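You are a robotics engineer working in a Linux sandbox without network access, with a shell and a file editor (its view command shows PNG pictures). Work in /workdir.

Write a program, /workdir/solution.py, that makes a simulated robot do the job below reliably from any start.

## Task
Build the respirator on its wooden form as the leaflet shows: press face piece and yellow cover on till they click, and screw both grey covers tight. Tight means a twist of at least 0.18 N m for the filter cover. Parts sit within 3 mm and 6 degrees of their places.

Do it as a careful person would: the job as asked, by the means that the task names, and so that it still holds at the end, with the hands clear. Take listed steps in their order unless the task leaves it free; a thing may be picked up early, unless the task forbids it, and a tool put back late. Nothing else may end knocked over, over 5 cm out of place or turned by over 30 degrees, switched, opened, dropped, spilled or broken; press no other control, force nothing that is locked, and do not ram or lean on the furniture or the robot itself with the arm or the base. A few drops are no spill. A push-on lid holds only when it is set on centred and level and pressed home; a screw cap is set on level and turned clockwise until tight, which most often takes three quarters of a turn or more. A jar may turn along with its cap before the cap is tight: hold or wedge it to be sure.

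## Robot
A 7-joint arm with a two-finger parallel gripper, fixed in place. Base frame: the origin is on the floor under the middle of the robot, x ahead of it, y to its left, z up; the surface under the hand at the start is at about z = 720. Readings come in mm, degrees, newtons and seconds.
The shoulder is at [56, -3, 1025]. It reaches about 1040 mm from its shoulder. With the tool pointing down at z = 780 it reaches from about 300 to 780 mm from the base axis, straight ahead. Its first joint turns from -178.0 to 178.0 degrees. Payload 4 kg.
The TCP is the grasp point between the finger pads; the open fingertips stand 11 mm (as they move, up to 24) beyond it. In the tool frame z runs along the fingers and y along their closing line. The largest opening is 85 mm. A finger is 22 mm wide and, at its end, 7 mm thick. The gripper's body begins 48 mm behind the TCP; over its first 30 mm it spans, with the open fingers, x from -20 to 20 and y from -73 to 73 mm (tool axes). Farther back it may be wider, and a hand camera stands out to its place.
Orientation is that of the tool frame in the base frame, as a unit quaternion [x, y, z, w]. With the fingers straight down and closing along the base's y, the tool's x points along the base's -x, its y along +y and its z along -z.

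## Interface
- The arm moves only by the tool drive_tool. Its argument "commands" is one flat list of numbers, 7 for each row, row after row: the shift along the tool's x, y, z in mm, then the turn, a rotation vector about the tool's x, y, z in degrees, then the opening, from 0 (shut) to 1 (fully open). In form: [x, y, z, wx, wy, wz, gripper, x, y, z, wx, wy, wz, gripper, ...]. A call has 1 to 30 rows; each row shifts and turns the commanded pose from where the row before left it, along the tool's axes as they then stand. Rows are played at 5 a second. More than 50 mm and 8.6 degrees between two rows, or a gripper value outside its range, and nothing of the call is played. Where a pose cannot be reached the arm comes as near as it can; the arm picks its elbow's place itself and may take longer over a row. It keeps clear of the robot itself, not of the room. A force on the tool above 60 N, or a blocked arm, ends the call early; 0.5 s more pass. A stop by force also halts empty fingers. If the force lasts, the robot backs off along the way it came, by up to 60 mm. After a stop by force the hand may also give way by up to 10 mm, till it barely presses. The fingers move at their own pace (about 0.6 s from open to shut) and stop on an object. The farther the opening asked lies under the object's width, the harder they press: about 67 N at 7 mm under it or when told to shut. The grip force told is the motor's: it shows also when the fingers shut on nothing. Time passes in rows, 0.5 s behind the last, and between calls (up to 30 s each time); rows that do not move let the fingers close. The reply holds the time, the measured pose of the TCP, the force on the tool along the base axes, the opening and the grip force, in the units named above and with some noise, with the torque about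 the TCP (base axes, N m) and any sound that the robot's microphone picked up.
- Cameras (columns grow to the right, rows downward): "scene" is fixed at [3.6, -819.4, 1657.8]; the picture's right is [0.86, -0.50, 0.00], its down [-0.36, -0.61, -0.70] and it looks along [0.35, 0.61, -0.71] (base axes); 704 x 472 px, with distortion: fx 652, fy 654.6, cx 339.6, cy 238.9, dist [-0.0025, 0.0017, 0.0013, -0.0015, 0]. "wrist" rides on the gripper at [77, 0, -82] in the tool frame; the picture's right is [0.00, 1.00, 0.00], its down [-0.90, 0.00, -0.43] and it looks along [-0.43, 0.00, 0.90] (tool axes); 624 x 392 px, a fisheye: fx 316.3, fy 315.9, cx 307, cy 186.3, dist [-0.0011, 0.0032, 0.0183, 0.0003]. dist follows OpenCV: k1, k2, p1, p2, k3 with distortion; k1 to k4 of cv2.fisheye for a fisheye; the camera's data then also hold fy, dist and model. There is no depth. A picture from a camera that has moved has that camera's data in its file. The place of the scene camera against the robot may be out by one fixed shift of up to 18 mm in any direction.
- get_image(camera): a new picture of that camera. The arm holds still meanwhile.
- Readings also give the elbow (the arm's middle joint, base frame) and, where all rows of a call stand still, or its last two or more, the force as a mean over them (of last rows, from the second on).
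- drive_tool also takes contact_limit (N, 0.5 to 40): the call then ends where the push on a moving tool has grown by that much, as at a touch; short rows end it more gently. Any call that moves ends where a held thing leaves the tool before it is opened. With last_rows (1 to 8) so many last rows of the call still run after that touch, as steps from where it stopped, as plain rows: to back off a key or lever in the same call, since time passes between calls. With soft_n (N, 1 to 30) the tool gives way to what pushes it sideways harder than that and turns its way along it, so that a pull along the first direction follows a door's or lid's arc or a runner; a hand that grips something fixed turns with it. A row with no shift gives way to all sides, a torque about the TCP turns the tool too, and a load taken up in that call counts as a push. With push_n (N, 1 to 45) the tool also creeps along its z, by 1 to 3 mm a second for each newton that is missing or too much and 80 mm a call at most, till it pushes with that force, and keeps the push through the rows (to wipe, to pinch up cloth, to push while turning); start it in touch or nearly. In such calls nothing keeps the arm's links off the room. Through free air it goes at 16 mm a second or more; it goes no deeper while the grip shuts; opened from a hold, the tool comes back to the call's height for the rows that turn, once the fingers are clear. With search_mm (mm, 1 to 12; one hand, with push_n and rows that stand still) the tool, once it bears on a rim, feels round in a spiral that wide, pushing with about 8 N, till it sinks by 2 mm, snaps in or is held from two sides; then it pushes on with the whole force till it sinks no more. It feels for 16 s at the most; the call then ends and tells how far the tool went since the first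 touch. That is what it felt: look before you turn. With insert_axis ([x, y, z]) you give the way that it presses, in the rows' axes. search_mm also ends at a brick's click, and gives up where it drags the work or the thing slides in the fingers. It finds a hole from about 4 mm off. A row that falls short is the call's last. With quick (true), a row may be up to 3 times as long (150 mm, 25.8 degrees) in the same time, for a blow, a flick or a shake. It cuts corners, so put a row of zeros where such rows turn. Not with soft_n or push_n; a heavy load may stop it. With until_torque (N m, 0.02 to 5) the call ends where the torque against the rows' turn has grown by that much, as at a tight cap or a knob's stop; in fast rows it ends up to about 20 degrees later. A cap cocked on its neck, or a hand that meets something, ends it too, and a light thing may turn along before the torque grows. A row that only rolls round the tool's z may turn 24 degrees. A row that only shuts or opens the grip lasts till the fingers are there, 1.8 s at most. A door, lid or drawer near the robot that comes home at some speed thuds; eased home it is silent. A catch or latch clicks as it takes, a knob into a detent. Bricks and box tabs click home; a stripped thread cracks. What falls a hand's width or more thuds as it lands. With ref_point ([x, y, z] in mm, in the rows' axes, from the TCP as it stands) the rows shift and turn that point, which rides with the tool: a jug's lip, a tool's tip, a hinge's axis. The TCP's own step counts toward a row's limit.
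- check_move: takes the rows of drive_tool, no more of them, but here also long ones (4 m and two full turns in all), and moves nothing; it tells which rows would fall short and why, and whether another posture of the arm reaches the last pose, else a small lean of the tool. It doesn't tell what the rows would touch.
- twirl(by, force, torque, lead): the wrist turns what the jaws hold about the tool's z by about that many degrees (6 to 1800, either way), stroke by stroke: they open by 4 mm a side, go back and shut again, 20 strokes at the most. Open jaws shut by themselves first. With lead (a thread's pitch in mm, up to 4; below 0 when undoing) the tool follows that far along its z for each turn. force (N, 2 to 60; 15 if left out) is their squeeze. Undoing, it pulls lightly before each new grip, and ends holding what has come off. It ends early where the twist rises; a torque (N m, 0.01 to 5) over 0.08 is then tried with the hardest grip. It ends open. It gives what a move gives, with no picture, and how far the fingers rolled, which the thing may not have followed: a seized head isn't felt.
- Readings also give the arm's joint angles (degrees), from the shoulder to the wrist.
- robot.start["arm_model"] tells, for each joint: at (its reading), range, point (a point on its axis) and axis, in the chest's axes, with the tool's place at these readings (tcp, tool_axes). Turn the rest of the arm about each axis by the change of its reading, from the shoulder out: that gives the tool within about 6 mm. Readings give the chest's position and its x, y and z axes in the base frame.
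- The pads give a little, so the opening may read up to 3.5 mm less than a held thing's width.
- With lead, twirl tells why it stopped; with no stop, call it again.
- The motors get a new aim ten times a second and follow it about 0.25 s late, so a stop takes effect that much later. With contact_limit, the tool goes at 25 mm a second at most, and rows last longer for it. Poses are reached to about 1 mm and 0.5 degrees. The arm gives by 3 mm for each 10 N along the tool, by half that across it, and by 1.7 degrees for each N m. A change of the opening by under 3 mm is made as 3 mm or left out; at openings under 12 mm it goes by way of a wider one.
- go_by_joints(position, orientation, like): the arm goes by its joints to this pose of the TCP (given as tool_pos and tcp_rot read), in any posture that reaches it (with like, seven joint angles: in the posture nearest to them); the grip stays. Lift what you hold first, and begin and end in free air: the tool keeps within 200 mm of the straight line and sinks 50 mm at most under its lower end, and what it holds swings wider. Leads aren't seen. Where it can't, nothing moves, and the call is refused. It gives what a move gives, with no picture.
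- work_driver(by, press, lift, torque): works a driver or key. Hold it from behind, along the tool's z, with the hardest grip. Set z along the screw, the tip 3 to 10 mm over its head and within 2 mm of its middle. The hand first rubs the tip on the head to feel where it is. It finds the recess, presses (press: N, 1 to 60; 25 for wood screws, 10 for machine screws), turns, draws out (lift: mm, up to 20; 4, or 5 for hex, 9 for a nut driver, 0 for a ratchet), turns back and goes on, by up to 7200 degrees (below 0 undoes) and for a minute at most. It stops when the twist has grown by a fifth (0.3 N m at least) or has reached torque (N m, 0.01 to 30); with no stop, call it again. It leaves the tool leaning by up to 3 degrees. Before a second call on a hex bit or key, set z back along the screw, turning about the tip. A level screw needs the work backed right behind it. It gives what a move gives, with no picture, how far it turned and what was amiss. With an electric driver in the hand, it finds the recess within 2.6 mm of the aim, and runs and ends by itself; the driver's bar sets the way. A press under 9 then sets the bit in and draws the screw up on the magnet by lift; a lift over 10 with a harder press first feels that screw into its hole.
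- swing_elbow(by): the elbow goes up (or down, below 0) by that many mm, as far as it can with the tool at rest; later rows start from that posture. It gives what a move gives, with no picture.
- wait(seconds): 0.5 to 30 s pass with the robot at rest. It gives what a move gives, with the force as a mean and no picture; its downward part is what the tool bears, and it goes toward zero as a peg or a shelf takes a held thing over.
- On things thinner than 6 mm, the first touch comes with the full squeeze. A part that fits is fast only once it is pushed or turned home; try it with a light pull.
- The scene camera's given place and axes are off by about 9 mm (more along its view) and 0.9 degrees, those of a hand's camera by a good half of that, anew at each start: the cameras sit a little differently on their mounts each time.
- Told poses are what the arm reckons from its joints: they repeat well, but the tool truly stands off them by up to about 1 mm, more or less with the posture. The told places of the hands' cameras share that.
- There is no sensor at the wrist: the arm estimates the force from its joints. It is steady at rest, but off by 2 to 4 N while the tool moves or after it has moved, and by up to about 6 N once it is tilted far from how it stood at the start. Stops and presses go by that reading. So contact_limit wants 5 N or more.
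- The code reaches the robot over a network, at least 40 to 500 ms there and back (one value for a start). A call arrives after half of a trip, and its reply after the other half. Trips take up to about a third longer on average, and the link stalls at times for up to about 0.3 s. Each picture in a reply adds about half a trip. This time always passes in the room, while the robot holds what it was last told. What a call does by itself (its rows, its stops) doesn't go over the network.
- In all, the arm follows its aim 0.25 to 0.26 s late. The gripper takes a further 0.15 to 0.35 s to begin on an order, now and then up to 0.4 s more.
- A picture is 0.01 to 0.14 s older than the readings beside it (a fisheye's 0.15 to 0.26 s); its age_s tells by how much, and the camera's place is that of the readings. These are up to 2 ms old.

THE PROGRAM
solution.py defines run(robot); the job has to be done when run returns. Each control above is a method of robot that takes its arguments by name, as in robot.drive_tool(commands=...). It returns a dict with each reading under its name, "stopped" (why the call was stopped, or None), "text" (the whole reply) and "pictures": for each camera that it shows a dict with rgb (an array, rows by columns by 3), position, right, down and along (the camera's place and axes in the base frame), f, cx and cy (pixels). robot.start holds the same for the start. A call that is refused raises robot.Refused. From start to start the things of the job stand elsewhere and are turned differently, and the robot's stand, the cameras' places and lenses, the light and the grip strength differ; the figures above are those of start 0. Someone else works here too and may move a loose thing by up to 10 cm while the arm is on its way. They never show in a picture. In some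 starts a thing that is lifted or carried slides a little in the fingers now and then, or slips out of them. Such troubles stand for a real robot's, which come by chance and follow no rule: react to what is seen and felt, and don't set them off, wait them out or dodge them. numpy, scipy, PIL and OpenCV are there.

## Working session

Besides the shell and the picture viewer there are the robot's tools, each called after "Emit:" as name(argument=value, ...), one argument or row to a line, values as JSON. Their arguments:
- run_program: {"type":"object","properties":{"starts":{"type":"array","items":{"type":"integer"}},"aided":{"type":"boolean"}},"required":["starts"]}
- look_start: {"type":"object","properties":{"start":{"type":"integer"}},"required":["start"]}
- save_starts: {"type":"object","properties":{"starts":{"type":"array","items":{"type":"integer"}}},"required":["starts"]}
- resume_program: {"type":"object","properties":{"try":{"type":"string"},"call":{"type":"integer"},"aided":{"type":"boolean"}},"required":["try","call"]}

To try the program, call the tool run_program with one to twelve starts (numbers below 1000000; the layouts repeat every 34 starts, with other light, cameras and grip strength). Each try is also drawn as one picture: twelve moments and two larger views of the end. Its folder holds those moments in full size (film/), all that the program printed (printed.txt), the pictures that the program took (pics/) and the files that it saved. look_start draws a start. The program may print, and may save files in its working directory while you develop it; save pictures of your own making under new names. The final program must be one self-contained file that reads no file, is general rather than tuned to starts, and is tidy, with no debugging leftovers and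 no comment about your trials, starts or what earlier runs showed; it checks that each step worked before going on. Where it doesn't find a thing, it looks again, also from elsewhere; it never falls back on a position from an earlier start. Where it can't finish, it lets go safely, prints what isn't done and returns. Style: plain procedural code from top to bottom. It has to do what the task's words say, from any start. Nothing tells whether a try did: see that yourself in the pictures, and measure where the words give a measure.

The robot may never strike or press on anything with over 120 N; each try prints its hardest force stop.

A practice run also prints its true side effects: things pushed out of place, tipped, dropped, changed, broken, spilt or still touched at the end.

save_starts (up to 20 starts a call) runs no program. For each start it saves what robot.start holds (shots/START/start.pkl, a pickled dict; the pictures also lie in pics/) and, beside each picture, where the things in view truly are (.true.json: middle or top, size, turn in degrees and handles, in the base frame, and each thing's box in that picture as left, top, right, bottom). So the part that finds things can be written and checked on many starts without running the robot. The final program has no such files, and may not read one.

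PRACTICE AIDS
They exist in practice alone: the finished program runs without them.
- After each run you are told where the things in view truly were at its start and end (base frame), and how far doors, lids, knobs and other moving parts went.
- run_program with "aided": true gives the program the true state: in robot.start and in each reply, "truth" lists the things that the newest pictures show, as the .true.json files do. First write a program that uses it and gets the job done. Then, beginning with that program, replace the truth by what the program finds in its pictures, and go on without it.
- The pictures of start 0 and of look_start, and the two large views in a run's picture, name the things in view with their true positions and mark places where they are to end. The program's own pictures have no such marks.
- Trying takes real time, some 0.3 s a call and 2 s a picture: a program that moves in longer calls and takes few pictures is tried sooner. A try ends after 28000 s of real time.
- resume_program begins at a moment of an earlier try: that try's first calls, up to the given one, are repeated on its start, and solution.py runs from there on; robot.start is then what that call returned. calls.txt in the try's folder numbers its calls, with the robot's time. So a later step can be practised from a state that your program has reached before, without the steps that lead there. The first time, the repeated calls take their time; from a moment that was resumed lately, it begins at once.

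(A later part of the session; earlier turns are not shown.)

View /workdir/dev/ends.png

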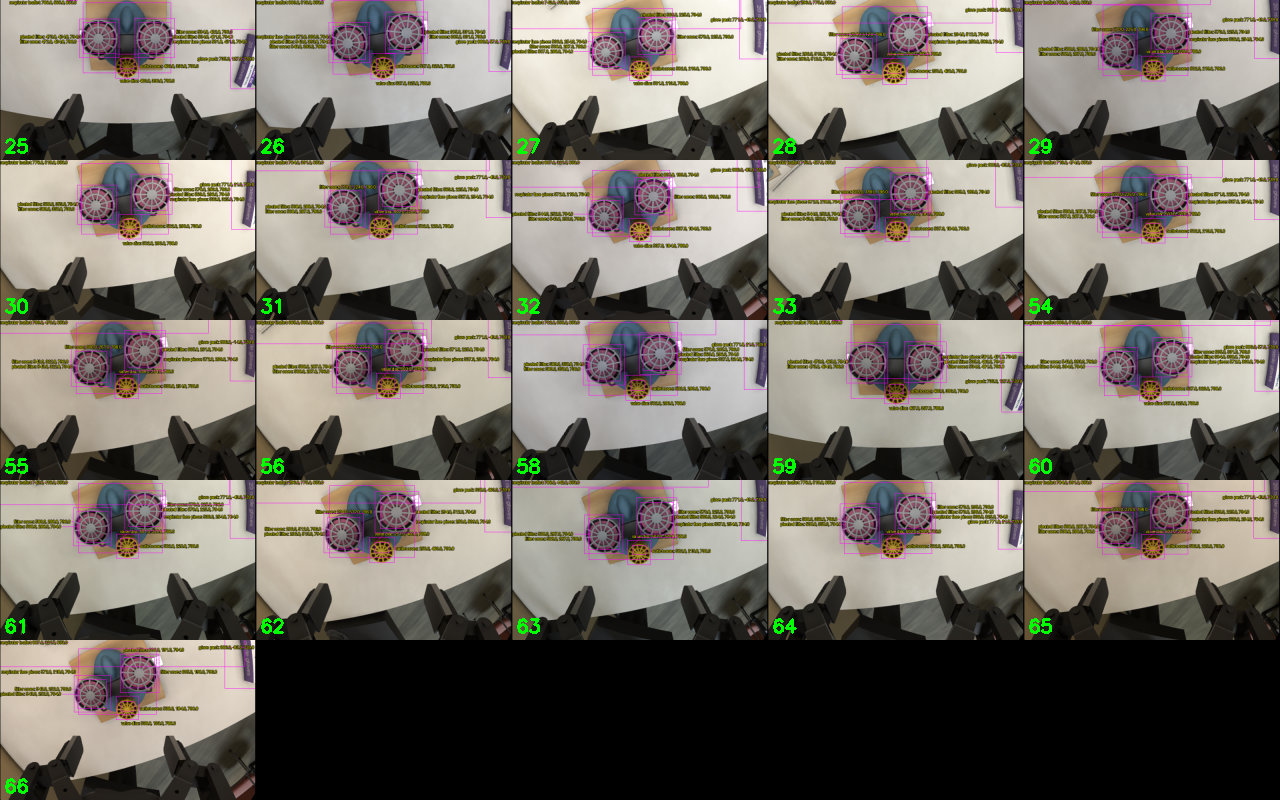

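View /workdir/dev/valves.png

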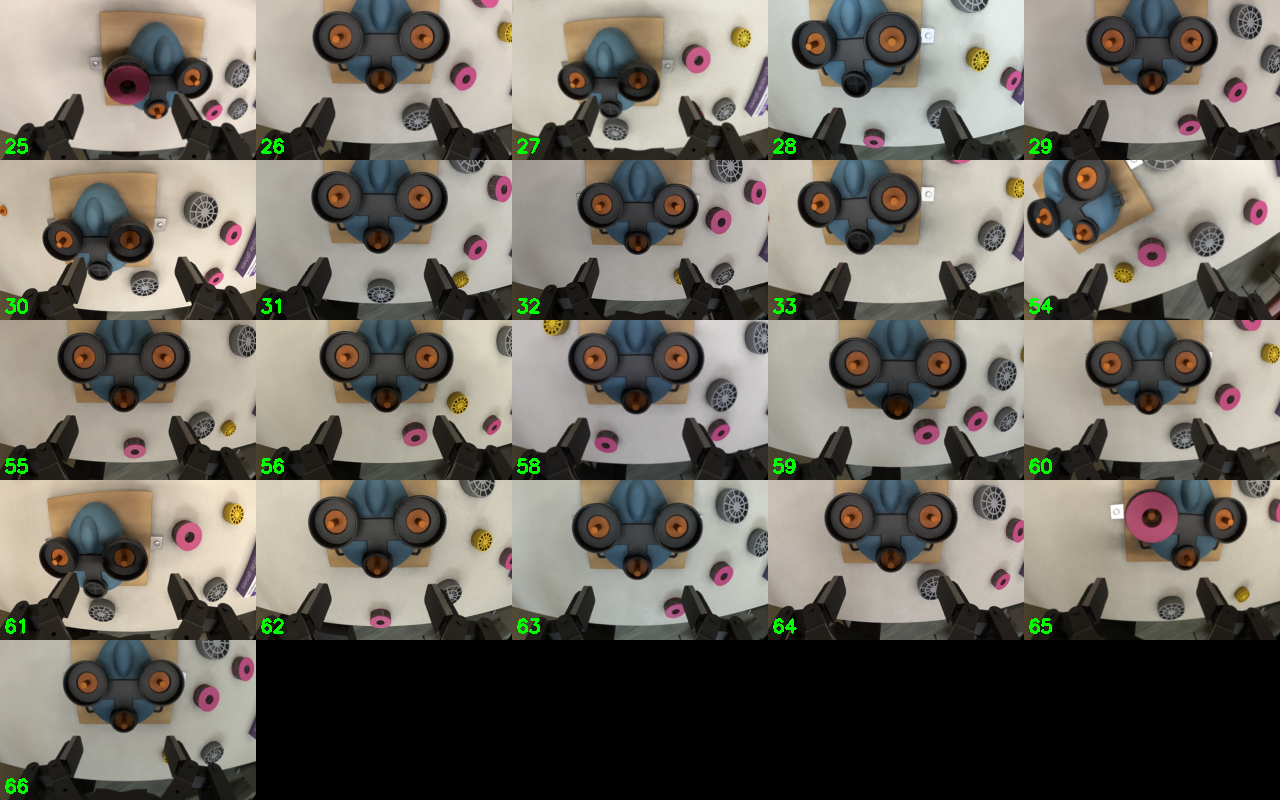

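```bash
cd /workdir; python3 - <<'E'
import glob,cv2,numpy as np
fs=sorted(glob.glob('runs/068_start25/pics/*wrist.png'))[26:42]
t=[cv2.resize(cv2.imread(f),(312,196),interpolation=cv2.INTER_AREA) for f in fs]
cv2.imwrite('dev/t.png',np.vstack([np.hstack(t[i:i+4]) for i in range(0,16,4)]))
E
```

```text
(no output)
```

View /workdir/dev/t.png

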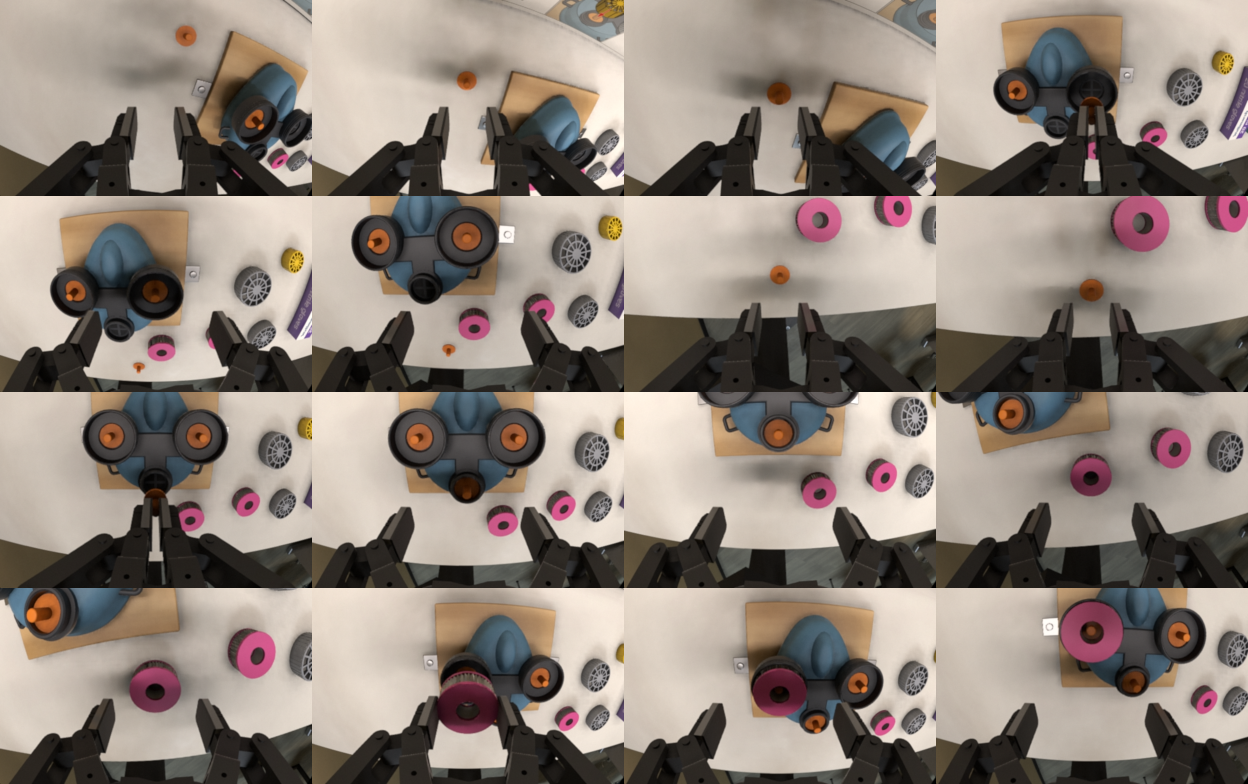

